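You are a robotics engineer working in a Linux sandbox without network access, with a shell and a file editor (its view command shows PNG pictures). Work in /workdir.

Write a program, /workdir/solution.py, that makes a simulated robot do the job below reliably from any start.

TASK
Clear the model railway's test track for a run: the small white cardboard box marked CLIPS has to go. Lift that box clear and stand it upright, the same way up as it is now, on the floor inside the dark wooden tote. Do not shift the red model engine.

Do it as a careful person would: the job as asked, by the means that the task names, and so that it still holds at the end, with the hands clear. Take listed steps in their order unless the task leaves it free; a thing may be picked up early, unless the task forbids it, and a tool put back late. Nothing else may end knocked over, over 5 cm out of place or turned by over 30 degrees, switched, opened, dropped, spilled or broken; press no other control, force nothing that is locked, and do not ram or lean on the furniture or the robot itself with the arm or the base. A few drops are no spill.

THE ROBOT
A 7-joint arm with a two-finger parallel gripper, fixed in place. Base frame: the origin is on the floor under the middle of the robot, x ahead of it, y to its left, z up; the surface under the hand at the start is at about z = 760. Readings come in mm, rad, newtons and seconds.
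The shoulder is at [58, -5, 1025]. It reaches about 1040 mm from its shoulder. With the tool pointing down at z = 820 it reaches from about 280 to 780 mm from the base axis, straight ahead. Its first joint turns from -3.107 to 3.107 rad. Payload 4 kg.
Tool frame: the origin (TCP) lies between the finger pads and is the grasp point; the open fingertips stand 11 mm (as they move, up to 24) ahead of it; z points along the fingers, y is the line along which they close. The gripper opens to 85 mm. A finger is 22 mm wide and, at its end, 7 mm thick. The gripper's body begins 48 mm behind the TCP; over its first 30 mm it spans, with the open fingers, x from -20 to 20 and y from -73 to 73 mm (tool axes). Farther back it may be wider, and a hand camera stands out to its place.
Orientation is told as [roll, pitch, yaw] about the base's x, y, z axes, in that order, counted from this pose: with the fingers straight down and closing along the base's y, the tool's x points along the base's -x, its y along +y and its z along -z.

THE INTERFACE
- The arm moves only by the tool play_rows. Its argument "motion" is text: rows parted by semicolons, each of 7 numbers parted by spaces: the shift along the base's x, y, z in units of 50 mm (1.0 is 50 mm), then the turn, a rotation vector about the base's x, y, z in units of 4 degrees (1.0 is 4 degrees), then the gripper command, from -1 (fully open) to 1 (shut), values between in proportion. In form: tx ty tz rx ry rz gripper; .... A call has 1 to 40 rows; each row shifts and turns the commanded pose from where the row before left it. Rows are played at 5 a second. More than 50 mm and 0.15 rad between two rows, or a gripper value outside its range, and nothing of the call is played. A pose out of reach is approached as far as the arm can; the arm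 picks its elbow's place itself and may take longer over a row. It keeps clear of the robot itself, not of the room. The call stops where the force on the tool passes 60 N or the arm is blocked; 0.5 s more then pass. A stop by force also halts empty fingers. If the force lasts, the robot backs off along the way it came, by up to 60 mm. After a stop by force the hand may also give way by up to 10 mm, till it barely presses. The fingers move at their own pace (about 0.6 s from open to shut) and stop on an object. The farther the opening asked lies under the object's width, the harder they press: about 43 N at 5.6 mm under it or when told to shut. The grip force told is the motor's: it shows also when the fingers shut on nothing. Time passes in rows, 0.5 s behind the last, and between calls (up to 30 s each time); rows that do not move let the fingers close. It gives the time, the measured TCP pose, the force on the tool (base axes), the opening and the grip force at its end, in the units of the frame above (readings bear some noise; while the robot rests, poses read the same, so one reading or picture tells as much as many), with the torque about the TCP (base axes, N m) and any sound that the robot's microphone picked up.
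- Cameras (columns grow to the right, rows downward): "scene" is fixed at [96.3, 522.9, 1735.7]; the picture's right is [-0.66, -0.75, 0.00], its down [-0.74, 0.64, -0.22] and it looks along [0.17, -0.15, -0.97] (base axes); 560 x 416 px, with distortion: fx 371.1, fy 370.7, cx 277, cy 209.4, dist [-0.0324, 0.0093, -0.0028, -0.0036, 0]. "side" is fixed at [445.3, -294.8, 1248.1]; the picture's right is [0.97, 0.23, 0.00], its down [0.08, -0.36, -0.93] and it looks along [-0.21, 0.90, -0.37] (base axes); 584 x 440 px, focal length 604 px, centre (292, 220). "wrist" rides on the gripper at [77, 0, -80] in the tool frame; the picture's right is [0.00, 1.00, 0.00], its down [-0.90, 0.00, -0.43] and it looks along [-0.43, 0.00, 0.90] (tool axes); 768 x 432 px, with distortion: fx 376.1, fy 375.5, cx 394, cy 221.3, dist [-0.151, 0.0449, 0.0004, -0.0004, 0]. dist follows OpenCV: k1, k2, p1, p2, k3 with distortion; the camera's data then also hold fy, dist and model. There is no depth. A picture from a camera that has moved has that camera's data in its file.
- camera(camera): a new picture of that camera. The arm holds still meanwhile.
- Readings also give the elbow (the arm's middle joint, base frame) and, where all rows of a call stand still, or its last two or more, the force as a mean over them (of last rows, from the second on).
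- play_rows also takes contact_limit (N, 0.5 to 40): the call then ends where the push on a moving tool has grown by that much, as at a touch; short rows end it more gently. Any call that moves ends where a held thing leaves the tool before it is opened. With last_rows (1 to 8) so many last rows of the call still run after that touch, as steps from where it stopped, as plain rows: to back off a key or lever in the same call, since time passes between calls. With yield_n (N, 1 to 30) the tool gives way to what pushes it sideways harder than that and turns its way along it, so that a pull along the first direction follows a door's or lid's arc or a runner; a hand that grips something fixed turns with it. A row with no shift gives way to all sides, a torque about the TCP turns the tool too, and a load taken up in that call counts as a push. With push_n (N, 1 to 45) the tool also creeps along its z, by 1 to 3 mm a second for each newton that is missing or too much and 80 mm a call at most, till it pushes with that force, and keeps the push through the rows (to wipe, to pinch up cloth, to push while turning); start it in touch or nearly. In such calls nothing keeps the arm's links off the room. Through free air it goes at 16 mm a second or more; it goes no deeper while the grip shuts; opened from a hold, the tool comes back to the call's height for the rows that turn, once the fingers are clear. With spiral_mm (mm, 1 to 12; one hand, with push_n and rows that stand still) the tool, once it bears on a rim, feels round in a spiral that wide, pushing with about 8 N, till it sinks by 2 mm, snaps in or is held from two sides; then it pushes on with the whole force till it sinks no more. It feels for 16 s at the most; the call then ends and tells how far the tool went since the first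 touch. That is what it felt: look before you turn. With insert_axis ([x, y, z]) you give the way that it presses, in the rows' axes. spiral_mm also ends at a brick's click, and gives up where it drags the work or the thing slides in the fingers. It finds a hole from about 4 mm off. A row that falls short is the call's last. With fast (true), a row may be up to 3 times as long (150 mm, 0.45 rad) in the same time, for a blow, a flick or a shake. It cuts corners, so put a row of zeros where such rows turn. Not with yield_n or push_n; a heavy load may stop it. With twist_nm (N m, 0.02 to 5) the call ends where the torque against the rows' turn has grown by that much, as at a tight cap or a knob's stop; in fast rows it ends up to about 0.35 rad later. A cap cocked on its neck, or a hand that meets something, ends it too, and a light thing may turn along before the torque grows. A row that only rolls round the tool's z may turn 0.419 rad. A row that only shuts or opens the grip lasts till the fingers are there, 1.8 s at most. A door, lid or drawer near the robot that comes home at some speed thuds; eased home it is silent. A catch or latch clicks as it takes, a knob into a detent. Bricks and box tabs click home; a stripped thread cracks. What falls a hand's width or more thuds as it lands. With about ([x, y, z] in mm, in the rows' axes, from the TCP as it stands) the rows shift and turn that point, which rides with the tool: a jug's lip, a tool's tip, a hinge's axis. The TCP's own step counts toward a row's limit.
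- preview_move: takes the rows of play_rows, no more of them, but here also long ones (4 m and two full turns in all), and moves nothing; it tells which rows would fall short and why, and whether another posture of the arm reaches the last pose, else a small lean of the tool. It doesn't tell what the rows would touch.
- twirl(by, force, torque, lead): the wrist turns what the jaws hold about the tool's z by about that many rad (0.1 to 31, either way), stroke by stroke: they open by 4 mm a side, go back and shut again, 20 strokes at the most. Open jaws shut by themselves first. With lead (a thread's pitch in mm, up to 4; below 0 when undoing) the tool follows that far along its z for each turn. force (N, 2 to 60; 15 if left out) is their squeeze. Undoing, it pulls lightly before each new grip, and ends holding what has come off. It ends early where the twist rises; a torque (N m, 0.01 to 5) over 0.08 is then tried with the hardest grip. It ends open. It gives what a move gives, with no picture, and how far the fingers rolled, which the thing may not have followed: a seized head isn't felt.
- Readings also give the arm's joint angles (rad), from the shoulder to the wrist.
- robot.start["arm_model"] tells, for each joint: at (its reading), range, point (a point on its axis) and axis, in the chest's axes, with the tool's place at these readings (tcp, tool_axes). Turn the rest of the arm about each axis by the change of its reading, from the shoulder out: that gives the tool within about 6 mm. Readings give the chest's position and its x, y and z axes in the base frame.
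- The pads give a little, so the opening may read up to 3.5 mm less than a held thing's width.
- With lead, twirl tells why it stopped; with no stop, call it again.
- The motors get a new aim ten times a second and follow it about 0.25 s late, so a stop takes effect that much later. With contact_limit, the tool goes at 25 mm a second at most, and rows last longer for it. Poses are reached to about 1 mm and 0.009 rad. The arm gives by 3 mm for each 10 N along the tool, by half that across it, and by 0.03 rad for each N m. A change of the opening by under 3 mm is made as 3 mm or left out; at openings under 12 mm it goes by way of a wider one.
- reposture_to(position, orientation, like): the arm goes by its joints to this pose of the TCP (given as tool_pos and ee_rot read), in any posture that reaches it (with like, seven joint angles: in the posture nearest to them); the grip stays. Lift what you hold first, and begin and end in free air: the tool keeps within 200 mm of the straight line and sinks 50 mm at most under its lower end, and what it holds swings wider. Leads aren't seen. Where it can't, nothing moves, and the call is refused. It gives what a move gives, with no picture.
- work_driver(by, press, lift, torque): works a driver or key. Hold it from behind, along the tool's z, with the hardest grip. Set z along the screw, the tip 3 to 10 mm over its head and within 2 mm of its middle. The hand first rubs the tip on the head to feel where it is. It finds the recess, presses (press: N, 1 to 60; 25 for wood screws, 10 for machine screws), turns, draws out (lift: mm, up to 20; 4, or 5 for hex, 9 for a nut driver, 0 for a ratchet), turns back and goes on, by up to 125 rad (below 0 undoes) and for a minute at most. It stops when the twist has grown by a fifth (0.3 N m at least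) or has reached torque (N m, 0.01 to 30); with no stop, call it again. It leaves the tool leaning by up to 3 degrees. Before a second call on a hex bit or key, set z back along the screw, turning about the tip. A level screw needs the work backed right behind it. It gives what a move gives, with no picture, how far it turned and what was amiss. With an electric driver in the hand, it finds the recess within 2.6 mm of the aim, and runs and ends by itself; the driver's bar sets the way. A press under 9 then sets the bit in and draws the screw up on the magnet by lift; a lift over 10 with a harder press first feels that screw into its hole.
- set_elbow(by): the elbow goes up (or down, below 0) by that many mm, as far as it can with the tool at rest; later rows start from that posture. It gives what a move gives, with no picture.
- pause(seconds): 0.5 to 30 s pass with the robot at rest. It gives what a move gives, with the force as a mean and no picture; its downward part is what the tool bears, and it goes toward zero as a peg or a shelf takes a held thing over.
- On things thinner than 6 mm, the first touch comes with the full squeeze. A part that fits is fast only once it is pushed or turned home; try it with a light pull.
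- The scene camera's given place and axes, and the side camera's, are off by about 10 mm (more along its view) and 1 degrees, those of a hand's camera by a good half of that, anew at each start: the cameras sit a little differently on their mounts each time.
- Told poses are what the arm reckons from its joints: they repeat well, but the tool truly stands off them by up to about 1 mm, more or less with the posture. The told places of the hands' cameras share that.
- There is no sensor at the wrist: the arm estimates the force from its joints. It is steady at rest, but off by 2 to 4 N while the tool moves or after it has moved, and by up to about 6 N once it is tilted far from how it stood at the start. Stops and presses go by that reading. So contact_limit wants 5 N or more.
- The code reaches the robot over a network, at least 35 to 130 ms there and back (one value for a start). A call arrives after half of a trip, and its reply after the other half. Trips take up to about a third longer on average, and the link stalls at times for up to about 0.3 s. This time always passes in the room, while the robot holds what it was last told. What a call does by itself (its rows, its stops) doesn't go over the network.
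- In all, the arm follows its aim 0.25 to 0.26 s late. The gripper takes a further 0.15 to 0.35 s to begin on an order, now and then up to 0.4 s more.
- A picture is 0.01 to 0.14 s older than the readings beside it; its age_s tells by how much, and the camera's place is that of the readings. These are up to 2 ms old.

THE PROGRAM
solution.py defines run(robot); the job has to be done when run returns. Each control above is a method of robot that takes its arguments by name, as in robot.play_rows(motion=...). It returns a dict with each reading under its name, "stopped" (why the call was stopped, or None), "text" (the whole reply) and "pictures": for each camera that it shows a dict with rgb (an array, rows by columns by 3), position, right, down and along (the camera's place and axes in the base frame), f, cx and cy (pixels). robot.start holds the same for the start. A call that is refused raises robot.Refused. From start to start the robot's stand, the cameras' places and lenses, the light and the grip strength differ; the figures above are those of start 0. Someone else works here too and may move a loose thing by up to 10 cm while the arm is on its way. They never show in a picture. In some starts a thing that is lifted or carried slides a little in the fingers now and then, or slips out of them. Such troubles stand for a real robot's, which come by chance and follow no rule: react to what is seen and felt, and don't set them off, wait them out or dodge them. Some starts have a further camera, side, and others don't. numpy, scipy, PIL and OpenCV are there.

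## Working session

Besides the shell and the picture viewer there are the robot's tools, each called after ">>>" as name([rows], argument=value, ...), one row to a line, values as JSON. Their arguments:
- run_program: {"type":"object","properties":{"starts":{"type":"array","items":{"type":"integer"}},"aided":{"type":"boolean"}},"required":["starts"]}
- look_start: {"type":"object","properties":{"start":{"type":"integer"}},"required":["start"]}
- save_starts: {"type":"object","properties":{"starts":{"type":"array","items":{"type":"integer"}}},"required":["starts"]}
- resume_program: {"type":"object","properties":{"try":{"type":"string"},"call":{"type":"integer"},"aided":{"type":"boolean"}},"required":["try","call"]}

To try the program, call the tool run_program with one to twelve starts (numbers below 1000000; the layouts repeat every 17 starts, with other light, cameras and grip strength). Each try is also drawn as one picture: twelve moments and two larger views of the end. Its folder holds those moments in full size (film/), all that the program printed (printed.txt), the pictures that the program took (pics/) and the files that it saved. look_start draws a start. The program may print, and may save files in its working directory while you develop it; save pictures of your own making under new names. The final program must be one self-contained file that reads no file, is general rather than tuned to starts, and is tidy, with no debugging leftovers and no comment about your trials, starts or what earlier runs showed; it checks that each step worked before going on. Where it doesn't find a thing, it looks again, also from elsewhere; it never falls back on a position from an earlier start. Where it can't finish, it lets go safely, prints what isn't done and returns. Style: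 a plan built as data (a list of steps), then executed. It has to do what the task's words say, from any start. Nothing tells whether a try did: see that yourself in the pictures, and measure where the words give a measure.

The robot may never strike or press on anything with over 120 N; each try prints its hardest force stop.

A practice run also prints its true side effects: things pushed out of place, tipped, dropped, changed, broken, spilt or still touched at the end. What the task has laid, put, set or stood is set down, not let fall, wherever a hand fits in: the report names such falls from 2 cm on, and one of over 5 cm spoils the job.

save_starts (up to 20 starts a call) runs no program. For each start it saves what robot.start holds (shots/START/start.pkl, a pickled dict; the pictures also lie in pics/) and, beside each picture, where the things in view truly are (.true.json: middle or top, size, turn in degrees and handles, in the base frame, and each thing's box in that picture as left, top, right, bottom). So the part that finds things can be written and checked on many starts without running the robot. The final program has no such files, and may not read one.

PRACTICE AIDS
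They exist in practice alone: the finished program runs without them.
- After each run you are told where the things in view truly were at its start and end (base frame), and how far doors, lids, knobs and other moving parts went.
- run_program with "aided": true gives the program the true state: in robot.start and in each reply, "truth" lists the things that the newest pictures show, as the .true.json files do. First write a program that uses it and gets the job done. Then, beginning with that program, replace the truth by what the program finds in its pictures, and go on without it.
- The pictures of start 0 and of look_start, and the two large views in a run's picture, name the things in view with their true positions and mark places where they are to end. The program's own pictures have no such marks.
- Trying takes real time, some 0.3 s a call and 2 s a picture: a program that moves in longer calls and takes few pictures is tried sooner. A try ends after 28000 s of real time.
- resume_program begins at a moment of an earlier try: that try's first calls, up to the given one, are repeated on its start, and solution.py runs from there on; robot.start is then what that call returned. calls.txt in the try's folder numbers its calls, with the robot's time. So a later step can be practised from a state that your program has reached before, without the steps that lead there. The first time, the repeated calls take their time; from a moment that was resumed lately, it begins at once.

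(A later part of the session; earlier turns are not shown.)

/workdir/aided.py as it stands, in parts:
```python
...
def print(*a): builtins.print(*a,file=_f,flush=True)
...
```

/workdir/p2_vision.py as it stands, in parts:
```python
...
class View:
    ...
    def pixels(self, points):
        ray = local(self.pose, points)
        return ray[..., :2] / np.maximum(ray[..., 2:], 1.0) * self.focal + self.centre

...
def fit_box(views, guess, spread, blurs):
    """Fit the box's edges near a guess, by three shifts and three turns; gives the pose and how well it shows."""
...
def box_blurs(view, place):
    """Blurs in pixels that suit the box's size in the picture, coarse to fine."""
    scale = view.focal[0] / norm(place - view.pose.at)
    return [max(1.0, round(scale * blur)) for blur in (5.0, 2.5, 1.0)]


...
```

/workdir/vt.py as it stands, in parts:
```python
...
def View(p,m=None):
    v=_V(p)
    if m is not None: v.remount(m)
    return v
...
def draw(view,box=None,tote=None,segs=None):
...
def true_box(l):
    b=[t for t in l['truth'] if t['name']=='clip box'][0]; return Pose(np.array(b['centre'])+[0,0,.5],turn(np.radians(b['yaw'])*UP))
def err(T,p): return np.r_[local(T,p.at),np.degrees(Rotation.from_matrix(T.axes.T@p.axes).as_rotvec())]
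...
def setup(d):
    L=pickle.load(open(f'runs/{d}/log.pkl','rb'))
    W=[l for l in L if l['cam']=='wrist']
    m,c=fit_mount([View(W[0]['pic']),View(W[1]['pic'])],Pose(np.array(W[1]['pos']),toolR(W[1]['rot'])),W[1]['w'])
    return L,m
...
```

```bash
cd /workdir && cat dev.py stage.py mk.py vt.py tt.sh ed.py; ls runs | tail -30
```

```text
# ---- dev hooks
import pickle, builtins, time
np.set_printoptions(precision=1, suppress=True, linewidth=200)
_f = open("trace.txt", "w")
def trace(*a): builtins.print(*a, file=_f, flush=True)
def _pose(p): return f"{p.at} x{p.axes[:,0].round(2).tolist()} z{p.axes[:,2].round(2).tolist()}"
def _fmt(v):
    if isinstance(v, Pose): return _pose(v)
    if isinstance(v, tuple): return " ".join(map(_fmt, v))
    if isinstance(v, (float, np.floating)): return f"{v:.2f}"
    return str(v)
def _watch(name):
    f = globals()[name]
    def g(*a, **k):
        r = f(*a, **k); trace("     ", name, _fmt(r)); return r
    globals()[name] = g
for _n in "search_box fit_tote tote_clarity fit_mount fit_held_box free_spot tote_changed print_strength is_card spot_tote".split(): _watch(_n)
_LOG = []
_play, _look, _execute, _run = Arm.play, Arm.look, execute, run
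def play(self, path, step, **k):
    r = _play(self, path, step, **k); d = self.readings
    trace("   play", path[-1].at, "->", d["tool_pos"], d["ee_rot"], "F", d["contact_force"], "w", d["grip_width"], d["grip_force"], "q", d["joint angles"], "t", d["t"], r or "", "THUD" if "thud" in d["text"] else "")
    return r
def look(self, c):
    v = _look(self, c); d = self.readings
    _LOG.append(dict(tag=_STEP[0], cam=c, pic=d["pictures"][c], pos=d["tool_pos"], rot=d["ee_rot"], w=d["grip_width"], elbow=d["elbow"], truth=d.get("truth")))
    trace("   look", len(_LOG) - 1, c, [(t["name"], t.get("centre"), t["yaw"], t.get("tilt")) for t in d.get("truth") or [] if t["name"] == "clip box"])
    return v
Arm.play, Arm.look = play, look
_STEP = [""]
HOOKS = {}
def execute(plan, job):
    def wrap(s):
        def act(j):
            _STEP[0] = s.action.__name__; trace(s.name, "cpu", round(time.process_time(), 1))
            if _STEP[0] in HOOKS: HOOKS.pop(_STEP[0])(j)
            try: s.action(j)
            except Setback as e: trace("  SETBACK", e); raise
            if _STEP[0] in ("measure_box", "hover"): trace("    box", _pose(j.box))
            if _STEP[0] == "choose_route": trace("    pick", _pose(j.pick(j.grasp)), round(j.pick_strain(j.grasp) - 25, 1), "goal", _pose(j.goal), "hand", _pose(joined(j.goal, j.grasp)), round(j.strain(joined(j.goal, j.grasp), j.grasp), 1))
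        return Step(s.name, act)
    return _execute([wrap(s) for s in plan], job)
def run(robot):
    try: _run(robot)
    finally: pickle.dump(_LOG, open("log.pkl", "wb"))

# staged mishaps: put the box somewhere (tote frame), by start's first joint-independent id
def _case(robot):
    return CASES[STARTS.index(min(STARTS, key=lambda s: norm(np.subtract(KEY[s], robot.start["tool_pos"]))))]
def _stage(job):
    s, lat, foot, yaw, pitch, roll = _case(job.arm.robot); a, t = job.arm, job.tote
    trace("STAGE", s, lat, foot, yaw, pitch, roll)
    axes = t.axes @ turn(np.radians(yaw) * UP) @ turn([0, np.radians(pitch), 0]) @ turn([np.radians(roll), 0, 0])
    if (job.goal.axes[:, 0] @ t.axes[:, 0]) < 0: axes = axes @ turn(np.pi * UP)
    p = placed(t, np.array([s, lat, 0.])); p[2] = foot
    hand = joined(resting(p, axes), inverse(job.held))
    a.travel(hand); a.sink(hand)
    a.set_opening(72); job.box, job.held = joined(a.pose, job.held), None
    raise Setback("staged")
HOOKS["line_up"] = _stage
import sys,pickle
cases=eval(sys.argv[1]); starts=list(cases)
key={s:pickle.load(open(f'shots/{s}/start.pkl','rb'))['tool_pos'] for s in starts}
open('cases.py','w').write(f"\nSTARTS={starts}\nCASES={list(cases.values())}\nKEY={ {s:[float(x) for x in k] for s,k in key.items()} }\n")
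import pickle,json,os,sys,time,glob
exec(open('p1_head.py').read()); exec(open('p2_vision.py').read()); exec(open('p3_mount.py').read()); exec(open('p4_arm.py').read()); exec(open('p5_job.py').read())
_V=View
def View(p,m=None):
    v=_V(p)
    if m is not None: v.remount(m)
    return v
np.set_printoptions(precision=1,suppress=True,linewidth=200)
def toolR(rpy): return Rotation.from_euler('xyz',rpy).as_matrix()@np.diag([-1.,1,-1])
def yaw(ax): return (np.degrees(np.arctan2(ax[1,0],ax[0,0]))+90)%180-90
def draw(view,box=None,tote=None,segs=None):
    im=np.clip(np.exp(view.tones)-12,0,255).astype(np.uint8)[...,::-1].copy(); im[view.seen==0]//=3
    S=[]
    if box is not None: S+=list(placed(box,CORNERS*BOX_HALF)[EDGES])
    if tote is not None: S+=list(placed(tote,RIM_EDGES))+list(placed(tote,BAR_EDGES))
    if segs is not None: S+=list(segs)
    for s in S:
        a,b=np.round(view.pixels(s)*16).astype(int); cv2.line(im,tuple(map(int,a)),tuple(map(int,b)),(0,255,0),1,cv2.LINE_AA,4)
    return im
def tool_of(v):
    pitch=np.radians(25.5); A=np.array([[0,1,0],[-np.cos(pitch),0,-np.sin(pitch)],[-np.sin(pitch),0,np.cos(pitch)]]).T
    ax=v.told.axes@A.T; return Pose(v.told.at-ax@[77.4,0,-79.6],ax)
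def logs(pat='runs/00[3456]*'):
    for d in sorted(glob.glob(pat)):
        L=pickle.load(open(f'{d}/log.pkl','rb')); G={(l['tag'] if l['cam']=='wrist' else l['tag']+'_'+l['cam']):l for l in L}
        v=View(G['hi']['pic']); m,c=fit_mount([v],tool_of(v),85.2)
        yield d[5:],G,m
def true_tote(l):
    t=[t for t in l['truth'] if t['name']=='wooden tote'][0]; c=np.array(t.get('top',t.get('centre')),float); c[2]=960
    return Pose(c,turn(np.radians(t['yaw']-90)*UP))
def true_box(l):
    b=[t for t in l['truth'] if t['name']=='clip box'][0]; return Pose(np.array(b['centre'])+[0,0,.5],turn(np.radians(b['yaw'])*UP))
def err(T,p): return np.r_[local(T,p.at),np.degrees(Rotation.from_matrix(T.axes.T@p.axes).as_rotvec())]
def hide_arm(v,d):
    tcp=np.array(d['tool_pos']); sh=np.array(d['arm_model']['point'][1])+d['chest position']
    j=[tcp+40*UP,tcp+310*UP,np.array(d['elbow']),sh,sh-150*UP]
    for a,b in zip(j,j[1:]): v.hide(np.array([a,b])[:,None]+55*CORNERS)
def setup(d):
    L=pickle.load(open(f'runs/{d}/log.pkl','rb'))
    W=[l for l in L if l['cam']=='wrist']
    m,c=fit_mount([View(W[0]['pic']),View(W[1]['pic'])],Pose(np.array(W[1]['pos']),toolR(W[1]['rot'])),W[1]['w'])
    return L,m
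from mont import mont
#!/bin/sh
# short trace
sed -e 's/ q \[.*\] t / t /' -e 's/; the commanded pose.*//' -e "s/('clip box', //" -e 's/ F \[/ F[/' runs/$1/trace.txt | grep -v "${3:-zzzz}" | cut -c1-${W:-190} | sed -n "${2:-1,400}p"
def sub(f,a,b,n=1):
    s=open(f).read(); assert s.count(a)==n,(f,a,s.count(a)); open(f,'w').write(s.replace(a,b))
def cut(f,a,b,new):
    s=open(f).read(); i=s.index(a); j=s.index(b,i); open(f,'w').write(s[:i]+new+s[j:])
006_start28
006_start29
006_start30
006_start31
008_start0
009_start13
009_start18
009_start23
009_start24
009_start3
009_start30
009_start4
009_start8
010_start0
011_start13
011_start18
011_start23
011_start24
011_start3
011_start30
011_start4
011_start8
012_start0
012_start1
012_start10
012_start2
012_start5
012_start6
012_start7
012_start9
```

```bash
cd /workdir && cat cases.py; W=200 ./tt.sh 012_start0 1,110; ls runs/012_start0; cat runs/012_start0/printed.txt | tail -8
```

```text
STARTS=[0, 1, 2, 5, 6, 7, 9, 10]
CASES=[(135, 3, 930, 10, 0, 0), (120, -6, 920, 0, 0, 0), (115, 0, 900, 0, 45, 0), (115, 0, 930, 0, -45, 0), (190, 0, 975, 0, 0, 0), (205, 10, 975, 0, 0, 0), (370, 20, 1010, 0, 12, 12), (390, 100, 850, 0, 0, 0)]
KEY={0: [435.5, 145.4, 1058.0], 1: [186.8, 419.3, 1028.4], 2: [335.8, 251.0, 1044.3], 5: [415.3, 254.7, 1071.4], 6: [164.8, 429.5, 1022.9], 7: [-49.2, 373.0, 1066.3], 9: [489.8, 217.9, 985.6], 10: [452.3, 216.4, 1017.8]}
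find the box cpu 0.6
   play [ 435.5  145.4 1075. ] -> [435.7, 145.2, 1075.8] [0.002, 0.0, 0.0] F[1.0, 1.4, 1.1] w 85.3 0.1 t 0.9  
   look 0 scene [[537.0, 410.0, 827.0], -45.0, 0)]
      search_box [539.4 408.6 828.2] x[-0.73, 0.68, 0.0] z[-0.0, -0.0, 1.0] 1.86
      search_box [ 356.  -362.7  800.7] x[-0.32, 0.95, 0.0] z[0.0, -0.0, 1.0] 1.37
      search_box [258.1 767.  803.1] x[0.11, 0.31, -0.94] z[0.95, -0.32, 0.01] 0.95
      search_box [ 434.5 -278.8  810.9] x[-0.0, -0.0, -1.0] z[-0.36, 0.93, 0.0] 1.10
      search_box [ 408.4 -210.4  807.5] x[0.0, 0.0, -1.0] z[-0.35, 0.93, 0.0] 1.17
      is_card True
   play [ 463.6  343.4 1075. ] -> [463.8, 343.6, 1074.2] [-0.007, 0.002, -0.866] F[0.9, 0.6, 0.2] w 85.3 0.0 t 5.4  
   look 1 wrist [[537.0, 410.0, 827.0], -45.0, 0)]
   play [ 523.9  395.2 1075. ] -> [523.2, 395.0, 1075.7] [0.004, 0.0, -0.861] F[-0.2, 0.5, 2.3] w 85.3 0.0 t 6.9  
   look 2 wrist [[537.0, 410.0, 827.0], -45.0, 0)]
      fit_mount [2.8 2.3 1.5 0.  0.  0. ] 1.02
      search_box [535.4 410.7 829.7] x[-0.7, 0.71, 0.0] z[-0.0, -0.0, 1.0] 1.64
      search_box [535.4 410.7 829.7] x[-0.7, 0.71, 0.0] z[0.0, -0.0, 1.0] 1.64
      is_card True
      print_strength 0.83
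    box [535.4 410.7 829.7] x[-0.7, 0.71, 0.0] z[-0.0, -0.0, 1.0]
find the tote cpu 4.4
   look 3 scene [[537.0, 410.0, 827.0], -45.0, 0)]
      spot_tote [130. 558. 960.] x[-0.74, 0.67, 0.0] z[0.0, 0.0, 1.0]
   play [ 212.5  483.7 1075. ] -> [211.8, 483.6, 1075.3] [0.004, -0.003, -0.731] F[0.6, -0.2, 0.0] w 85.3 0.2 t 12.3  
   look 4 wrist [[537.0, 410.0, 827.0], -45.0, 0)]
      fit_tote [125.  566.4 961.6] x[0.71, -0.71, 0.0] z[0.0, 0.0, 1.0]
      tote_clarity 1.69 1.30
   play [ 203.5  487.8 1075. ] -> [204.2, 488.9, 1074.5] [-0.004, 0.0, -0.784] F[-0.6, 0.6, 1.3] w 85.3 0.1 t 14.2  
   look 5 wrist [[537.0, 410.0, 827.0], -45.0, 0)]
      fit_tote [124.8 566.7 962.1] x[0.71, -0.71, 0.0] z[0.0, 0.0, 1.0]
      tote_clarity 1.58 1.24
see where the engine is cpu 6.9
choose a grasp and a goal cpu 7.0
      free_spot 114.00 11.00
    pick [535.4 410.7 850.2] x[-0.7, 0.71, 0.0] z[0.0, 0.0, -1.0] 14.0 goal [205.3 485.9 816.6] x[-0.71, 0.71, 0.0] z[0.0, 0.0, 1.0] hand [205.3 485.9 837.1] x[-0.71, 0.71, 0.0] z[0.0, 0.0, -1.0] 13.0
come to the box cpu 7.6
   play [ 521.2  398.3 1075. ] -> [521.4, 397.9, 1074.4] [0.002, 0.007, -0.791] F[-0.2, 1.1, 1.7] w 85.3 0.1 t 18.4  
   play [535.4 410.7 960. ] -> [534.2, 410.7, 960.3] [-0.004, -0.009, -0.792] F[0.2, 0.6, 0.8] w 85.3 0.0 t 20.1  
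   play [535.4 410.7 925.2] -> [536.3, 410.2, 925.3] [0.003, 0.0, -0.792] F[-0.7, 0.9, 1.6] w 85.3 0.0 t 22.2  
   look 6 wrist [[537.0, 410.0, 827.0], -45.0, 0)]
    box [536.9 409.7 828.6] x[-0.7, 0.71, 0.0] z[-0.0, -0.0, 1.0]
reach round the box cpu 7.8
   play [536.9 409.7 849.1] -> [536.9, 410.1, 848.9] [0.005, 0.0, -0.792] F[-0.4, 0.2, 2.9] w 85.3 0.1 t 26.2  
grip the box cpu 7.8
   play [536.9 410.1 848.9] -> [536.9, 410.2, 849.4] [0.006, 0.0, -0.784] F[0.2, 0.2, 1.8] w 58.8 20.1 t 28.4  
lift the box cpu 7.8
   play [536.9 410.2 901.2] -> [537.1, 410.3, 900.1] [0.004, 0.002, -0.784] F[0.9, 0.5, -0.9] w 58.8 19.3 t 29.6  
keep hold of the box cpu 7.8
   look 7 wrist [[538.0, 411.0, 879.0], -45.0, 0)]
      fit_held_box [537.1 410.4 880.2] x[-0.71, 0.71, 0.0] z[-0.0, -0.0, 1.0] 1.17
keep the box well in the fingers cpu 7.9
bring the box in line with the tote cpu 7.9
STAGE 135 3 930 10 0 0
   play [ 523.   398.1 1075. ] -> [522.8, 397.8, 1075.2] [-0.004, 0.002, -0.791] F[-0.2, 0.4, -1.6] w 58.8 19.6 t 32.4  
   play [ 222.3  473.2 1075. ] -> [222.2, 472.5, 1075.5] [0.009, 0.0, -0.614] F[-0.3, 0.4, -0.2] w 58.8 19.8 t 35.1  
   play [222.3 473.2 992.4] -> [222.2, 473.9, 991.7] [0.0, 0.002, -0.613] F[0.5, 0.3, -0.3] w 58.8 19.4 t 36.4  
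   play [222.3 473.2 992.4] -> [222.7, 472.9, 992.7] [0.0, 0.003, -0.613] F[1.0, 0.3, 0.2] w 58.8 19.6 t 37.2  
   play [222.7 472.9 992.7] -> [222.7, 472.9, 992.7] [0.0, 0.003, -0.604] F[0.0, 0.9, 1.1] w 72.5 0.0 t 38.9  THUD
put the box back cpu 8.0
let go cpu 8.0
   play [222.7 472.9 992.7] -> [222.7, 472.9, 992.7] [0.0, 0.003, -0.604] F[0.0, 1.0, 1.1] w 75.2 0.1 t 40.2  
withdraw cpu 8.0
   play [ 222.9  472.8 1075. ] -> [222.2, 472.8, 1075.2] [0.002, 0.003, -0.604] F[-1.0, 1.1, 1.1] w 75.2 0.0 t 41.7  
   play [ 222.2  472.8 1075.2] -> [222.4, 472.9, 1074.9] [0.0, 0.003, -0.604] F[-1.0, 1.2, 1.1] w 85.3 0.0 t 43.3  
find the box cpu 8.0
   play [ 142.8  548.7 1075. ] -> [143.4, 548.5, 1074.6] [-0.002, -0.004, -0.787] F[-0.4, -0.4, 1.7] w 85.3 0.0 t 44.8  
   look 8 wrist [[213.0, 477.0, 814.0], -44.0, 0)]
   play [ 248.7  442.4 1075. ] -> [248.7, 442.2, 1075.9] [0.0, 0.014, -0.792] F[-0.3, 2.0, 0.0] w 85.3 0.0 t 46.6  
   look 9 wrist [[213.0, 477.0, 814.0], -44.0, 0)]
      search_box [212.9 480.9 818.1] x[-0.73, 0.69, 0.04] z[-0.03, -0.09, 1.0] 2.51
      search_box [212.9 481.  818.5] x[-0.73, 0.68, 0.04] z[-0.03, -0.09, 1.0] 2.52
      search_box [ 70.3 365.2 817.6] x[0.62, 0.74, 0.27] z[0.75, -0.66, 0.1] 0.61
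      is_card True
      print_strength 0.63
    box [212.9 481.  818.5] x[-0.73, 0.68, 0.04] z[-0.03, -0.09, 1.0]
find the tote cpu 10.8
   play [ 203.2  488.1 1075. ] -> [203.0, 488.5, 1074.7] [-0.002, -0.007, -0.787] F[0.1, 1.1, 2.3] w 85.3 0.1 t 50.6  
   look 10 wrist [[213.0, 477.0, 814.0], -44.0, 0)]
      fit_tote [125.  566.6 961.5] x[0.71, -0.71, 0.0] z[0.0, 0.0, 1.0]
      tote_clarity 1.61 1.21
   play [ 203.6  488.2 1075. ] -> [203.7, 488.5, 1076.0] [-0.002, -0.005, -0.785] F[-0.1, 0.8, 0.9] w 85.3 0.0 t 52.4  
   look 11 wrist [[213.0, 477.0, 814.0], -44.0, 0)]
      fit_tote [125.2 566.5 962.1] x[0.71, -0.71, 0.0] z[0.0, 0.0, 1.0]
      tote_clarity 1.63 1.27
see where the engine is cpu 12.6
choose a grasp and a goal cpu 12.6
      free_spot 114.00 11.00
    pick [203.5 486.4 847.2] x[-0.66, 0.66, -0.34] z[0.24, -0.24, -0.94] 16.8 goal [205.9 485.9 816.6] x[-0.71, 0.71, 0.0] z[0.0, 0.0, 1.0] hand [197.6 494.2 844.9] x[-0.65, 0.65, -0.38] z[0.27, -0.27
come to the box cpu 13.6
   play [ 185.4  504.6 1075. ] -> [185.6, 503.9, 1074.7] [0.004, -0.342, -0.786] F[0.3, 1.8, 0.4] w 85.3 0.1 t 55.7  
   play [185.4 504.6 960. ] -> [185.0, 504.4, 959.5] [-0.002, -0.353, -0.784] F[0.9, 1.1, 1.3] w 75.2 0.0 t 57.4  
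   play [185.4 504.6 917.7] -> [185.9, 504.4, 918.0] [-0.002, -0.353, -0.784] F[0.1, 1.5, 1.1] w 75.2 0.0 t 59.8  
   look 12 wrist [[213.0, 477.0, 814.0], -44.0, 0)]
    box [215.2 478.  815.5] x[-0.79, 0.61, 0.04] z[-0.02, -0.09, 1.0]
reach round the box cpu 13.7
   play [206.3 483.5 844.2] -> [206.7, 483.4, 843.9] [-0.002, -0.344, -0.784] F[0.0, 0.5, 2.1] w 75.2 0.1 t 63.8  
grip the box cpu 13.7
   play [206.7 483.4 843.9] -> [206.4, 483.5, 844.8] [0.005, -0.339, -0.786] F[0.2, 1.9, 1.3] w 58.8 19.6 t 66.0  
lift the box cpu 13.7
   play [192.1 497.4 901.4] -> [191.5, 497.1, 900.8] [0.004, -0.337, -0.786] F[0.6, 0.4, -1.9] w 58.8 19.7 t 67.7  
   play [191.5 497.1 911.4] -> [191.8, 498.0, 911.8] [0.004, -0.337, -0.786] F[0.5, 0.3, -0.8] w 58.8 19.5 t 68.5  
keep hold of the box cpu 13.7
   look 13 wrist [[198.0, 492.0, 881.0], -44.0, 0)]
      fit_held_box [198.1 491.9 883. ] x[-0.71, 0.71, -0.01] z[-0.01, 0.0, 1.0] 1.88
keep the box well in the fingers cpu 13.8
bring the box in line with the tote cpu 13.8
carry the box cpu 13.9
   play [199.8 492.  911.8] -> [199.5, 491.1, 911.9] [-0.003, -0.332, -0.783] F[-0.2, 0.9, -1.1] w 58.8 19.4 t 69.8  
keep hold of the box cpu 13.9
   look 14 wrist [[206.0, 485.0, 881.0], -44.0, 1)]
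      fit_held_box [205.1 485.4 883.1] x[-0.71, 0.71, -0.0] z[-0.0, 0.0, 1.0] 1.62
calls.txt
film
film.png
log.pkl
pics
printed.txt
solution.py
trace.txt
Could not bring the box in line with the tote: staged
Not done: the box has not been set down upright on the tote's floor.
```

```bash
cd /workdir && W=200 ./tt.sh 011_start4 28,75; echo ------; W=200 ./tt.sh 009_start18 25,62
```

```text
      fit_tote [ 88.7 601.7 960.9] x[0.71, -0.71, 0.0] z[0.0, 0.0, 1.0]
      tote_clarity 1.60 1.31
see where the engine is cpu 6.6
choose a grasp and a goal cpu 6.6
      free_spot 116.00 9.00
    pick [499.3 445.4 847.5] x[-0.7, 0.71, 0.0] z[-0.0, 0.0, -1.0] 13.8 goal [170.7 519.6 815.4] x[-0.71, 0.71, 0.0] z[0.0, 0.0, 1.0] hand [170.7 519.6 835.9] x[-0.71, 0.71, 0.0] z[0.0, 0.0, -1.0] 12.
come to the box cpu 7.3
   play [ 492.2  438.1 1075. ] -> [492.9, 438.3, 1074.9] [0.002, 0.005, -0.792] F[-1.4, 1.6, 2.9] w 85.3 0.1 t 18.1  
   play [499.3 445.4 960. ] -> [498.2, 444.8, 960.4] [0.002, 0.002, -0.794] F[-2.8, -0.1, 0.9] w 85.3 0.1 t 19.7  
   play [499.3 445.4 922.5] -> [499.4, 446.5, 921.0] [0.0, -0.003, -0.789] F[-2.2, -0.7, -0.8] w 85.3 0.1 t 21.8  
   look 6 wrist [[502.0, 446.0, 827.0], -45.0, 0)]
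    box [501.  445.  827.5] x[-0.71, 0.7, 0.0] z[0.0, -0.0, 1.0]
reach round the box cpu 7.4
   play [501. 445. 848.] -> [501.7, 444.6, 848.7] [-0.002, -0.004, -0.771] F[-2.0, 0.1, 0.3] w 85.3 0.1 t 25.5  
grip the box cpu 7.4
   play [501.7 444.6 848.7] -> [501.9, 444.9, 848.9] [0.0, -0.004, -0.771] F[-2.0, 0.2, 1.0] w 59.6 11.9 t 27.2  
lift the box cpu 7.4
   play [501.9 444.9 901.1] -> [500.9, 444.7, 900.7] [-0.002, -0.004, -0.771] F[-2.6, -0.5, -2.9] w 59.6 12.4 t 28.2  
keep hold of the box cpu 7.4
   look 7 wrist [[501.0, 445.0, 879.0], -45.0, 0)]
      fit_held_box [500.5 445.1 878.9] x[-0.72, 0.7, 0.0] z[0.0, -0.0, 1.0] 1.10
keep the box well in the fingers cpu 7.6
bring the box in line with the tote cpu 7.6
   play [364.3 354.  902.5] -> [364.3, 354.2, 902.1] [0.002, -0.002, -0.791] F[-3.1, -1.0, -0.7] w 59.2 12.1 t 30.4  
carry the box cpu 7.6
   play [ 364.3  354.2 1075. ] -> [364.8, 354.3, 1075.5] [0.002, -0.002, -0.791] F[-1.5, -0.2, -1.8] w 59.2 11.9 t 32.9  
   play [ 171.   519.2 1075. ] -> [171.3, 519.5, 1075.3] [0.0, -0.007, -0.784] F[-2.4, -0.5, -1.2] w 59.2 11.9 t 35.0  
keep hold of the box cpu 7.7
   look 8 wrist [[171.0, 520.0, 1047.0], -45.0, 0)]
      fit_held_box [ 171.   519.8 1046. ] x[-0.71, 0.71, -0.0] z[-0.0, 0.0, 1.0] 1.32
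confirm the goal cpu 7.8
      tote_clarity 1.36 0.00
      tote_clarity 1.42 0.00
      tote_changed False
      free_spot 115.00 10.00
lower the box cpu 7.9
   play [170.3 520.  960. ] -> [169.7, 519.5, 959.1] [-0.004, -0.007, -0.782] F[-3.3, -1.0, -1.7] w 55.6 0.0 t 37.0 stopped in row 5: the held thing left the tool
  SETBACK stopped in row 5: the held thing left the tool
put the box back cpu 7.9
let go cpu 7.9
   play [169.7 519.5 959.1] -> [169.7, 519.5, 959.1] [-0.004, -0.007, -0.782] F[-3.3, -1.0, -1.6] w 75.6 0.0 t 38.4  
withdraw cpu 7.9
   play [ 169.5  520.1 1075. ] -> [169.4, 519.9, 1075.7] [-0.004, -0.007, -0.782] F[-1.9, 0.8, 0.2] w 75.6 0.1 t 40.1  
   play [ 169.4  519.9 1075.7] -> [169.4, 519.9, 1075.5] [-0.004, -0.007, -0.782] F[-1.9, 0.8, 0.2] w 85.3 0.0 t 41.7  
find the box cpu 7.9
   play [ 149.7  421.6 1075. ] -> [149.5, 421.0, 1074.2] [0.001, -0.002, -0.194] F[-3.3, -0.8, 1.3] w 85.3 0.1 t 43.5  
   look 9 wrist [[185.0, 507.0, 814.0], -52.0, 0)]
   play [ 169.3  519.7 1075. ] -> [169.1, 520.3, 1075.4] [-0.004, -0.002, -0.203] F[-3.5, -0.7, -0.5] w 85.3 0.0 t 44.8  
------
      tote_clarity 1.70 1.33
   play [ 170.7  523.1 1075. ] -> [171.3, 523.6, 1074.8] [-0.005, 0.002, -0.782] F[-2.6, 1.5, -0.2] w 85.0 0.2 t 12.8  
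   look 5 wrist [[502.0, 446.0, 827.0], -45.0, 0)]
      fit_tote [ 92.2 600.3 959.6] x[0.71, -0.71, 0.0] z[0.0, 0.0, 1.0]
      tote_clarity 1.68 1.32
choose a grasp and a goal
      free_spot 114.00 11.00
    pick [504.4 446.  849.6] x[-0.71, 0.71, -0.0] z[-0.0, -0.0, -1.0] 14.0 goal [173.  519.8 814.1] x[-0.71, 0.71, 0.0] z[0.0, 0.0, 1.0] hand [173.  519.8 834.6] x[-0.71, 0.71, 0.0] z[0.0, 0.0, -1.0] 
come to the box
   play [ 490.8  432.2 1075. ] -> [490.7, 431.3, 1074.1] [-0.002, 0.0, -0.787] F[-0.6, 1.0, 1.9] w 85.0 0.0 t 16.2  
   play [504.4 446.  960. ] -> [504.1, 446.0, 961.0] [0.004, -0.002, -0.778] F[-1.5, -0.2, 2.0] w 85.0 0.1 t 17.8  
   play [504.4 446.  924.6] -> [504.5, 445.8, 923.8] [0.0, 0.003, -0.785] F[-1.3, 0.8, 0.8] w 85.0 0.1 t 19.8  
   look 6 wrist [[502.0, 446.0, 827.0], -45.0, 0)]
    box [503.5 444.9 827.4] x[-0.7, 0.71, 0.0] z[0.0, 0.0, 1.0]
reach round the box
   play [503.5 444.9 847.9] -> [503.1, 445.6, 847.6] [0.0, 0.004, -0.794] F[-1.6, 0.1, 1.5] w 85.0 0.1 t 23.6  
grip the box
   play [503.1 445.6 847.6] -> [503.0, 445.5, 848.1] [0.0, 0.004, -0.794] F[-1.6, 1.2, 2.3] w 59.3 14.9 t 25.6  
lift the box
   play [ 490.4  432.7 1075. ] -> [493.9, 435.8, 1055.7] [0.0, 0.004, -0.793] F[0.9, 1.7, 1.4] w 56.2 0.0 t 28.1 stopped in row 10: the held thing left the tool
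  SETBACK stopped in row 10: the held thing left the tool
put the box back
let go
   play [ 493.9  435.8 1055.7] -> [494.0, 435.8, 1056.1] [0.0, 0.004, -0.793] F[0.7, 1.8, 2.2] w 85.0 0.2 t 29.6  
withdraw
   play [ 490.7  432.3 1075. ] -> [490.0, 432.0, 1074.6] [0.0, 0.004, -0.793] F[-0.2, 0.1, 1.6] w 85.0 0.0 t 31.0  
find the box
   play [ 423.7  364.6 1075. ] -> [424.2, 364.4, 1074.9] [0.003, -0.002, -0.775] F[0.0, 1.4, 1.0] w 85.0 0.1 t 32.2  
   look 7 wrist [[502.0, 497.0, 825.0], -135.0, 9)]
   play [ 490.5  432.5 1075. ] -> [490.1, 432.8, 1074.4] [-0.004, 0.0, -0.775] F[-0.9, 1.7, 1.2] w 85.0 0.0 t 33.5  
   look 8 wrist [[502.0, 497.0, 825.0], -135.0, 9)]
      search_box [504.1 496.9 826.2] x[0.7, 0.7, -0.14] z[0.09, 0.11, 0.99] 1.95
      is_card True
      print_strength 0.74
    box [504.1 496.9 826.2] x[0.7, 0.7, -0.14] z[0.09, 0.11, 0.99]
find the tote
   play [ 170.8  521.9 1075. ] -> [171.3, 521.8, 1075.7] [0.0, -0.002, -0.787] F[0.1, 1.0, 2.8] w 85.0 0.0 t 37.3  
   look 9 wrist [[502.0, 497.0, 825.0], -135.0, 9)]
```

```bash
cd /workdir && W=170 ./tt.sh 009_start18 62,135 "search_box\|tote_clarity\|is_card\|print_str"; cat runs/009_start18/printed.txt; echo; W=170 ./tt.sh 011_start13 40,200 "search_box\|tote_clarity\|is_card\|print_str\|fit_tote" | grep -v "^   play" | head -90
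```

```text
put the box back
let go
withdraw
   play [ 470.6  466.8 1075. ] -> [471.0, 466.8, 1075.5] [0.007, 0.246, -2.347] F[0.5, 0.8, 0.0] w 85.0 0.1 t 49.3  
find the box
   play [ 437.9  422.  1075. ] -> [437.5, 421.7, 1075.8] [0.007, 0.002, -0.728] F[-0.4, 0.7, 0.6] w 85.0 0.2 t 53.4  
   look 12 wrist [[502.0, 497.0, 825.0], -135.0, 9)]
   play [ 466.7  454.7 1075. ] -> [466.7, 454.6, 1074.8] [-0.002, -0.001, -0.73] F[-1.1, 0.2, 1.3] w 85.0 0.0 t 54.5  
   look 13 wrist [[502.0, 497.0, 825.0], -135.0, 9)]
    box [503.8 496.6 825.8] x[0.7, 0.7, -0.13] z[0.09, 0.1, 0.99]
find the tote
   play [ 170.9  522.6 1075. ] -> [170.0, 523.0, 1075.4] [0.0, -0.002, -0.778] F[-0.2, 0.1, 0.9] w 85.0 0.1 t 58.0  
   look 14 wrist [[502.0, 497.0, 825.0], -135.0, 9)]
      fit_tote [ 92.  602.4 960.6] x[0.71, -0.71, 0.0] z[0.0, 0.0, 1.0]
   play [ 170.3  523.7 1075. ] -> [171.0, 523.7, 1074.3] [-0.002, 0.0, -0.789] F[1.9, 0.8, 2.0] w 85.0 0.0 t 59.3  
   look 15 wrist [[502.0, 497.0, 825.0], -135.0, 9)]
      fit_tote [ 92.  601.  960.8] x[0.71, -0.71, 0.0] z[0.0, 0.0, 1.0]
choose a grasp and a goal
      free_spot 114.00 11.00
    pick [498.1 491.1 855.5] x[0.68, 0.68, 0.26] z[0.18, 0.18, -0.97] 16.4 goal [172.8 520.5 815.3] x[0.71, -0.71, 0.0] z[0.0, 0.0, 1.0] hand [164.5 528.8 843.6] x[0.65, 
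come to the box
   play [ 484.3  477.6 1075. ] -> [485.1, 477.4, 1073.8] [0.002, 0.262, -2.36] F[-1.0, -1.0, 0.8] w 85.0 0.0 t 63.8  
   play [484.3 477.6 960. ] -> [483.8, 478.0, 960.4] [0.005, 0.262, -2.347] F[-0.8, 1.2, 0.6] w 85.0 0.1 t 65.3  
   play [484.3 477.6 927.9] -> [483.8, 476.8, 927.8] [0.005, 0.262, -2.356] F[0.2, 0.0, 1.3] w 85.0 0.0 t 67.2  
   look 16 wrist [[502.0, 497.0, 825.0], -135.0, 9)]
  SETBACK the box is no longer where it was
put the box back
let go
withdraw
   play [ 469.8  463.3 1075. ] -> [469.8, 463.5, 1074.4] [0.003, 0.262, -2.356] F[-0.1, 1.0, 0.9] w 85.0 0.1 t 69.0  
find the box
   play [ 437.5  421.7 1075. ] -> [438.3, 421.9, 1074.5] [0.004, 0.004, -0.727] F[0.1, 1.6, 1.0] w 85.0 0.1 t 73.2  
   look 17 wrist [[502.0, 497.0, 825.0], -135.0, 9)]
   play [ 466.7  454.7 1075. ] -> [466.4, 455.3, 1075.3] [-0.004, -0.007, -0.721] F[-1.3, -1.7, -0.2] w 85.0 0.0 t 74.2  
   look 18 wrist [[502.0, 497.0, 825.0], -135.0, 9)]
    box [503.5 497.2 825.8] x[0.7, 0.7, -0.13] z[0.09, 0.1, 0.99]
find the tote
   play [ 170.7  522.6 1075. ] -> [169.5, 522.9, 1075.2] [-0.002, -0.002, -0.78] F[-2.8, 0.9, -0.6] w 85.0 0.0 t 77.5  
   look 19 wrist [[502.0, 497.0, 825.0], -135.0, 9)]
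      fit_tote [ 92.2 602.4 961.1] x[0.71, -0.71, 0.0] z[0.0, 0.0, 1.0]
   play [ 170.5  523.7 1075. ] -> [171.2, 523.2, 1074.7] [-0.002, 0.002, -0.791] F[-1.5, 1.2, 1.5] w 85.0 0.1 t 78.8  
   look 20 wrist [[502.0, 497.0, 825.0], -135.0, 9)]
      fit_tote [ 92.8 601.  960.3] x[0.71, -0.71, 0.0] z[0.0, 0.0, 1.0]
choose a grasp and a goal
      free_spot 115.00 10.00
    pick [498.  491.7 855.4] x[0.68, 0.69, 0.26] z[0.18, 0.18, -0.97] 16.4 goal [174.1 519.7 814.8] x[0.71, -0.71, 0.0] z[0.0, 0.0, 1.0] hand [165.8 528.  843.1] x[0.65, 
come to the box
   play [ 484.3  478.3 1075. ] -> [485.3, 478.0, 1075.2] [0.007, 0.26, -2.361] F[-1.5, 2.0, 1.7] w 85.0 0.0 t 83.4  
   play [484.3 478.3 960. ] -> [483.9, 478.9, 960.8] [0.0, 0.255, -2.352] F[0.4, 1.1, 1.4] w 85.0 0.0 t 84.9  
   play [484.3 478.3 928. ] -> [484.5, 477.6, 927.3] [0.009, 0.256, -2.349] F[0.2, 1.1, 0.8] w 85.0 0.1 t 86.8  
   look 21 wrist [[502.0, 497.0, 825.0], -135.0, 9)]
  SETBACK the box is no longer where it was
put the box back
let go
withdraw
   play [ 470.7  464.5 1075. ] -> [470.3, 465.4, 1075.6] [0.009, 0.258, -2.349] F[1.8, 3.0, 0.1] w 85.0 0.0 t 88.7  
find the box
   play [ 437.4  422.2 1075. ] -> [437.4, 421.8, 1074.7] [-0.006, 0.003, -0.726] F[2.6, 1.7, -0.1] w 85.0 0.0 t 92.8  
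   look 22 wrist [[502.0, 497.0, 825.0], -135.0, 9)]
   play [ 466.3  455.  1075. ] -> [466.5, 454.4, 1075.3] [0.0, -0.003, -0.728] F[0.4, -0.3, 0.9] w 85.0 0.1 t 93.9  
   look 23 wrist [[502.0, 497.0, 825.0], -135.0, 9)]
    box [503.9 497.2 826.9] x[0.7, 0.7, -0.13] z[0.09, 0.1, 0.99]
find the tote
   play [ 171.3  522.6 1075. ] -> [171.4, 523.4, 1075.4] [0.005, -0.005, -0.78] F[-0.1, 0.5, 0.0] w 85.0 0.1 t 97.1  
   look 24 wrist [[502.0, 497.0, 825.0], -135.0, 9)]
      fit_tote [ 92.1 602.1 960.6] x[0.7, -0.71, 0.0] z[0.0, 0.0, 1.0]
   play [ 170.2  523.2 1075. ] -> [171.0, 523.3, 1075.2] [0.0, 0.005, -0.787] F[-0.5, -0.9, 0.0] w 85.0 0.1 t 98.5  
   look 25 wrist [[502.0, 497.0, 825.0], -135.0, 9)]
      fit_tote [ 92.6 601.3 960.1] x[0.71, -0.71, 0.0] z[0.0, 0.0, 1.0]
choose a grasp and a goal
      free_spot 114.00 11.00
    pick [498.2 491.6 856.5] x[0.68, 0.68, 0.26] z[0.19, 0.18, -0.97] 16.4 goal [173.2 520.6 814.6] x[0.71, -0.71, 0.0] z[0.0, 0.0, 1.0] hand [164.9 528.9 843. ] x[0.65, 
come to the box
   play [ 484.2  478.1 1075. ] -> [483.2, 478.1, 1075.3] [0.003, 0.26, -2.36] F[-1.7, 1.6, 1.6] w 85.0 0.1 t 102.9  
Could not lift the box: stopped in row 10: the held thing left the tool; the commanded pose is now the measured one
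Could not come to the box: the box is no longer where it was
Could not come to the box: the box is no longer where it was
Could not come to the box: the box is no longer where it was
Could not come to the box: the box is no longer where it was
Could not come to the box: the box is no longer where it was
Could not come to the box: the box is no longer where it was
Could not come to the box: the box is no longer where it was
Not done: the box does not stand upright on the tote's floor.

put the box back cpu 8.2
let go cpu 8.2
withdraw cpu 8.2
find the box cpu 8.2
   look 8 wrist [[332.0, 348.0, 802.0], -24.0, 0)]
   look 9 wrist [[332.0, 348.0, 802.0], -24.0, 0)]
    box [332.3 349.  802.1] x[-0.92, 0.4, -0.0] z[-0.0, 0.0, 1.0]
find the tote cpu 9.8
   look 10 wrist [[332.0, 348.0, 802.0], -24.0, 0)]
   look 11 wrist [[332.0, 348.0, 802.0], -24.0, 0)]
see where the engine is cpu 11.5
choose a grasp and a goal cpu 11.6
      free_spot 114.00 11.00
    pick [332.3 349.  822.6] x[-0.92, 0.4, -0.0] z[0.0, -0.0, -1.0] 14.2 goal [171.7 521.3 814.8] x[-0.71, 0.71, 0.0] z[0.0, 0.0, 1.0] hand [171.7 521.3 835.3] x[-0.71, 0
come to the box cpu 12.3
   look 12 wrist [[332.0, 348.0, 802.0], -24.0, 0)]
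    box [332.6 348.5 801.5] x[-0.92, 0.4, -0.0] z[-0.0, 0.0, 1.0]
reach round the box cpu 12.4
grip the box cpu 12.4
lift the box cpu 12.4
  SETBACK stopped in row 3: the held thing left the tool
put the box back cpu 12.5
let go cpu 12.5
withdraw cpu 12.5
find the box cpu 12.5
   look 13 wrist [[333.0, 334.0, 802.0], -33.0, 0)]
   look 14 wrist [[333.0, 334.0, 802.0], -33.0, 0)]
    box [333.4 334.8 802.1] x[-0.84, 0.54, 0.0] z[-0.01, -0.02, 1.0]
find the tote cpu 14.4
   look 15 wrist [[333.0, 334.0, 802.0], -33.0, 0)]
   look 16 wrist [[333.0, 334.0, 802.0], -33.0, 0)]
see where the engine is cpu 16.0
choose a grasp and a goal cpu 16.1
      free_spot 114.00 11.00
    pick [333.1 334.4 822.5] x[-0.84, 0.54, 0.0] z[0.01, 0.02, -1.0] 14.7 goal [171.5 521.7 814.8] x[-0.71, 0.71, 0.0] z[0.0, 0.0, 1.0] hand [171.5 521.7 835.3] x[-0.71, 
come to the box cpu 17.1
   look 17 wrist [[333.0, 334.0, 802.0], -33.0, 0)]
    box [333.7 334.3 801.6] x[-0.84, 0.54, 0.0] z[-0.01, -0.02, 1.0]
reach round the box cpu 17.3
grip the box cpu 17.3
lift the box cpu 17.3
keep hold of the box cpu 17.3
   look 18 wrist [[333.0, 334.0, 881.0], -33.0, 1)]
      fit_held_box [332.7 334.8 882.1] x[-0.84, 0.54, -0.01] z[-0.02, -0.02, 1.0] 1.38
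keep the box well in the fingers cpu 17.4
bring the box in line with the tote cpu 17.4
carry the box cpu 17.5
keep hold of the box cpu 17.5
   look 19 wrist [[172.0, 522.0, 1054.0], -45.0, 1)]
      fit_held_box [ 171.7  522.8 1055.1] x[-0.71, 0.71, 0.0] z[-0.0, -0.0, 1.0] 1.70
confirm the goal cpu 17.6
      tote_changed False
      free_spot 114.00 11.00
lower the box cpu 17.7
  SETBACK stopped in row 5: the held thing left the tool
put the box back cpu 17.7
let go cpu 17.7
withdraw cpu 17.7
find the box cpu 17.7
   look 20 wrist [[172.0, 519.0, 814.0], -45.0, 0)]
   look 21 wrist [[172.0, 519.0, 814.0], -45.0, 0)]
    box [172.8 520.3 815.1] x[-0.71, 0.71, -0.0] z[-0.02, -0.02, 1.0]
find the tote cpu 19.6
   look 22 wrist [[172.0, 519.0, 814.0], -45.0, 0)]
   look 23 wrist [[172.0, 519.0, 814.0], -45.0, 0)]
see where the engine is cpu 21.2
choose a grasp and a goal cpu 21.3
      free_spot 114.00 11.00
  SETBACK the hand cannot get round the box where it lies
put the box back cpu 22.2
let go cpu 22.2
withdraw cpu 22.2
find the box cpu 22.2
   look 24 wrist [[172.0, 519.0, 814.0], -45.0, 0)]
   look 25 wrist [[172.0, 519.0, 814.0], -45.0, 0)]
    box [172.7 520.2 813. ] x[-0.71, 0.71, -0.0] z[-0.0, -0.0, 1.0]
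find the tote cpu 24.0
   look 26 wrist [[172.0, 519.0, 814.0], -45.0, 0)]
   look 27 wrist [[172.0, 519.0, 814.0], -45.0, 0)]
see where the engine is cpu 26.0
choose a grasp and a goal cpu 26.0
      free_spot 114.00 11.00
    pick [172.6 520.1 833.5] x[-0.71, 0.71, -0.0] z[0.0, 0.0, -1.0] 12.7 goal [171.5 521.2 814.6] x[-0.71, 0.71, 0.0] z[0.0, 0.0, 1.0] hand [171.5 521.2 835.1] x[-0.71, 0
come to the box cpu 27.1
   look 28 wrist [[172.0, 519.0, 814.0], -45.0, 0)]
    box [172.4 519.1 813.5] x[-0.71, 0.71, -0.0] z[-0.0, -0.0, 1.0]
reach round the box cpu 27.2
grip the box cpu 27.2
lift the box cpu 27.3
keep hold of the box cpu 27.3
```

```bash
cd /workdir && for s in 5 7; do echo == $s; W=150 ./tt.sh 012_start$s 1,400 "search_box\|tote_clarity\|is_card\|print_str\|fit_tote" | sed -n '/STAGE/,$p' | grep "look\|STAGE\|SETBACK\|THUD\|box \[" | head -30; done; echo; for s in 0 5 7; do grep "   look" runs/012_start$s/trace.txt | tail -2; done
```

```text
== 5
STAGE 115 0 930 0 -45 0
   look 8 wrist [[466.0, 409.0, 827.0], -45.0, 0)]
   look 9 wrist [[466.0, 409.0, 827.0], -45.0, 0)]
    box [467.4 407.  827. ] x[-0.71, 0.71, -0.0] z[0.0, -0.0, 1.0]
   look 10 wrist [[466.0, 409.0, 827.0], -45.0, 0)]
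   look 11 wrist [[466.0, 409.0, 827.0], -45.0, 0)]
   look 12 wrist [[466.0, 409.0, 827.0], -45.0, 0)]
    box [466.9 407.8 826.1] x[-0.7, 0.71, -0.0] z[0.0, -0.0, 1.0]
   look 13 wrist [[466.0, 408.0, 882.0], -45.0, 0)]
      fit_held_box [466.5 408.5 881.2] x[-0.7, 0.71, -0.01] z[-0.01, 0.0, 1.0] 1.25
   look 14 wrist [[136.0, 484.0, 1056.0], -45.0, 1)]
      fit_held_box [ 136.2  484.1 1055.3] x[-0.71, 0.71, 0.0] z[0.01, 0.0, 1.0] 1.54
   look 15 wrist [[136.0, 484.0, 815.0], -45.0, 0)]
      fit_held_box [136.9 484.6 813.1] x[-0.71, 0.7, -0.01] z[-0.01, 0.0, 1.0] 1.37
   look 16 wrist [[136.0, 484.0, 814.0], -45.0, 0)]
   look 17 wrist [[136.0, 484.0, 814.0], -45.0, 0)]
    box [140.1 486.  817.1] x[-0.72, 0.69, -0.0] z[-0.08, -0.08, 0.99]
   look 18 wrist [[136.0, 484.0, 814.0], -45.0, 0)]
    box [139.6 486.6 814.3] x[-0.73, 0.69, -0.0] z[-0.08, -0.08, 0.99]
   look 19 wrist [[137.0, 485.0, 874.0], -45.0, 0)]
      fit_held_box [137.7 485.7 873.4] x[-0.71, 0.71, -0.01] z[-0.0, 0.01, 1.0] 1.47
   look 20 wrist [[137.0, 483.0, 882.0], -45.0, 0)]
      fit_held_box [136.8 484.  880.9] x[-0.7, 0.71, 0.0] z[0.0, -0.0, 1.0] 1.61
   look 21 wrist [[137.0, 484.0, 815.0], -45.0, 0)]
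      fit_held_box [136.9 484.4 813.5] x[-0.71, 0.7, -0.01] z[-0.0, 0.0, 1.0] 1.40
   look 22 wrist [[136.0, 484.0, 814.0], -45.0, 0)]
   look 23 wrist [[136.0, 484.0, 814.0], -45.0, 0)]
    box [139.9 486.1 817.2] x[-0.72, 0.69, -0.01] z[-0.08, -0.08, 0.99]
   look 24 wrist [[136.0, 484.0, 814.0], -45.0, 0)]
    box [139.8 486.6 814.3] x[-0.73, 0.69, -0.01] z[-0.08, -0.08, 0.99]
== 7
STAGE 205 10 975 0 0 0
   play [ 245.   462.  1037.6] -> [245.0, 462.1, 1037.7] [0.001, 0.01, -0.785] F[-0.6, 0.0, 0.8] w 72.4 0.0 t 36.1  THUD
   look 8 wrist []
   look 9 wrist []
    box [329.5 380.9 800.7] x[-0.72, 0.69, 0.0] z[-0.0, 0.0, -1.0]
   look 10 wrist []
   look 11 wrist []
   look 12 wrist []
    box [326.4 382.6 800.4] x[-0.72, 0.69, 0.0] z[-0.0, 0.0, -1.0]
   look 13 wrist [[327.0, 383.0, 882.0], 136.0, 180)]
      fit_held_box [327.  382.2 880.7] x[-0.72, 0.69, -0.02] z[0.02, -0.01, -1.0] 1.91
   look 14 wrist [[368.0, 354.0, 898.0], -42.0, 91)]
      fit_held_box [366.9 354.3 897.7] x[0.01, -0.01, -1.0] z[-0.71, 0.7, -0.02] 1.12
   look 15 wrist [[368.0, 353.0, 795.0], 28.0, 90)]
      fit_held_box [367.9 353.6 795.1] x[-0.0, 0.0, -1.0] z[-0.71, 0.71, 0.0] 1.28
   look 16 wrist [[368.0, 353.0, 795.0], -122.0, 90)]
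   look 17 wrist [[368.0, 353.0, 795.0], -122.0, 90)]
   look 18 wrist [[368.0, 353.0, 795.0], -122.0, 90)]
    box [369.7 352.  793.9] x[0.0, 0.0, -1.0] z[-0.71, 0.7, 0.0]
   look 19 wrist [[368.0, 353.0, 795.0], -122.0, 90)]
    box [367.9 353.5 791.3] x[0.0, 0.0, -1.0] z[-0.71, 0.7, 0.0]
   look 20 wrist [[368.0, 353.0, 876.0], -129.0, 90)]
      fit_held_box [367.8 353.4 876.1] x[0.0, -0.01, -1.0] z[-0.71, 0.7, -0.01] 0.92
   look 21 wrist [[368.0, 354.0, 876.0], -51.0, 90)]
      fit_held_box [368.4 353.6 874.8] x[0.01, -0.01, -1.0] z[0.71, -0.7, 0.01] 0.84
   look 22 wrist [[367.0, 354.0, 795.0], 109.0, 90)]
      fit_held_box [367.3 354.  794.8] x[0.01, -0.01, -1.0] z[0.71, -0.71, 0.01] 1.18
   look 23 wrist [[367.0, 354.0, 795.0], -135.0, 90)]
   look 24 wrist [[367.0, 354.0, 795.0], -135.0, 90)]
   look 25 wrist [[367.0, 354.0, 795.0], -135.0, 90)]

   look 136 wrist [('clip box', [206.0, 487.0, 814.0], -45.0, 0)]
   look 137 wrist [('clip box', [206.0, 487.0, 814.0], -45.0, 0)]
   look 136 wrist [('clip box', [136.0, 484.0, 814.0], -45.0, 0)]
   look 137 wrist [('clip box', [136.0, 484.0, 814.0], -45.0, 0)]
   look 138 wrist [('clip box', [171.0, 521.0, 814.0], 135.0, 0)]
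   look 139 wrist [('clip box', [171.0, 521.0, 814.0], 135.0, 0)]
```

```bash
cd /workdir && cat mont.py; cat > t13.py <<'E'
from vt import *
L,m=setup('012_start0')
V=[View(L[i]['pic'],m) for i in (9,8)]
T=true_box(L[9])
flat,fs=fit_box(V,T,[4,4,4,0,0,.08],box_blurs(V[0],T.at))
lean,ls=fit_box(V,T,[4,4,4,.15,.15,.08],box_blurs(V[0],T.at))
print(err(T,flat),fs,err(T,lean),ls)
ims=[]
for v in V:
  for b in (None,flat,lean):
    im=draw(v,b); c=v.pixels(T.at).astype(int)
    im=im[max(c[1]-70,0):c[1]+70,c[0]-70:c[0]+70]
    im=(255*(im/255.)**.6).astype(np.uint8)
    ims.append(cv2.resize(im,(420,420),interpolation=cv2.INTER_CUBIC))
cv2.imwrite('v/a.png',np.vstack([np.hstack(ims[:3]),np.hstack(ims[3:])]))
E
python3 t13.py
```

```text
import cv2,sys,numpy as np
def mont(files,cols,w,out,labels=None):
    ims=[]
    for i,f in enumerate(files):
        im=cv2.imread(f) if isinstance(f,str) else f
        if im is None: im=np.zeros((100,140,3),np.uint8)
        im=cv2.resize(im,(w,int(w*im.shape[0]/im.shape[1])),interpolation=cv2.INTER_AREA if w<im.shape[1] else cv2.INTER_CUBIC)
        cv2.putText(im,str(labels[i] if labels else i),(5,20),0,0.7,(0,255,255),2)
        ims.append(im)
    h=max(i.shape[0] for i in ims)
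    ims=[np.pad(i,((0,h-i.shape[0]),(0,0),(0,0))) for i in ims]
    while len(ims)%cols: ims.append(np.zeros_like(ims[0]))
    cv2.imwrite(out,np.vstack([np.hstack(ims[i:i+cols]) for i in range(0,len(ims),cols)]))
if __name__=='__main__':
    for c in ['scene','wrist','side']:
        mont([f'shots/{s}/pics/000_{c}.png' for s in range(9)],3,600,f'v/{c}_a.png',list(range(9)))
        mont([f'shots/{s}/pics/000_{c}.png' for s in range(9,18)],3,600,f'v/{c}_b.png',list(range(9,18)))
[-1.2 -0.4  2.3  0.   0.   0.1] 2.308924550655381 [-2.9  2.7  3.6  5.   2.6  1. ] 2.602570255842344
```

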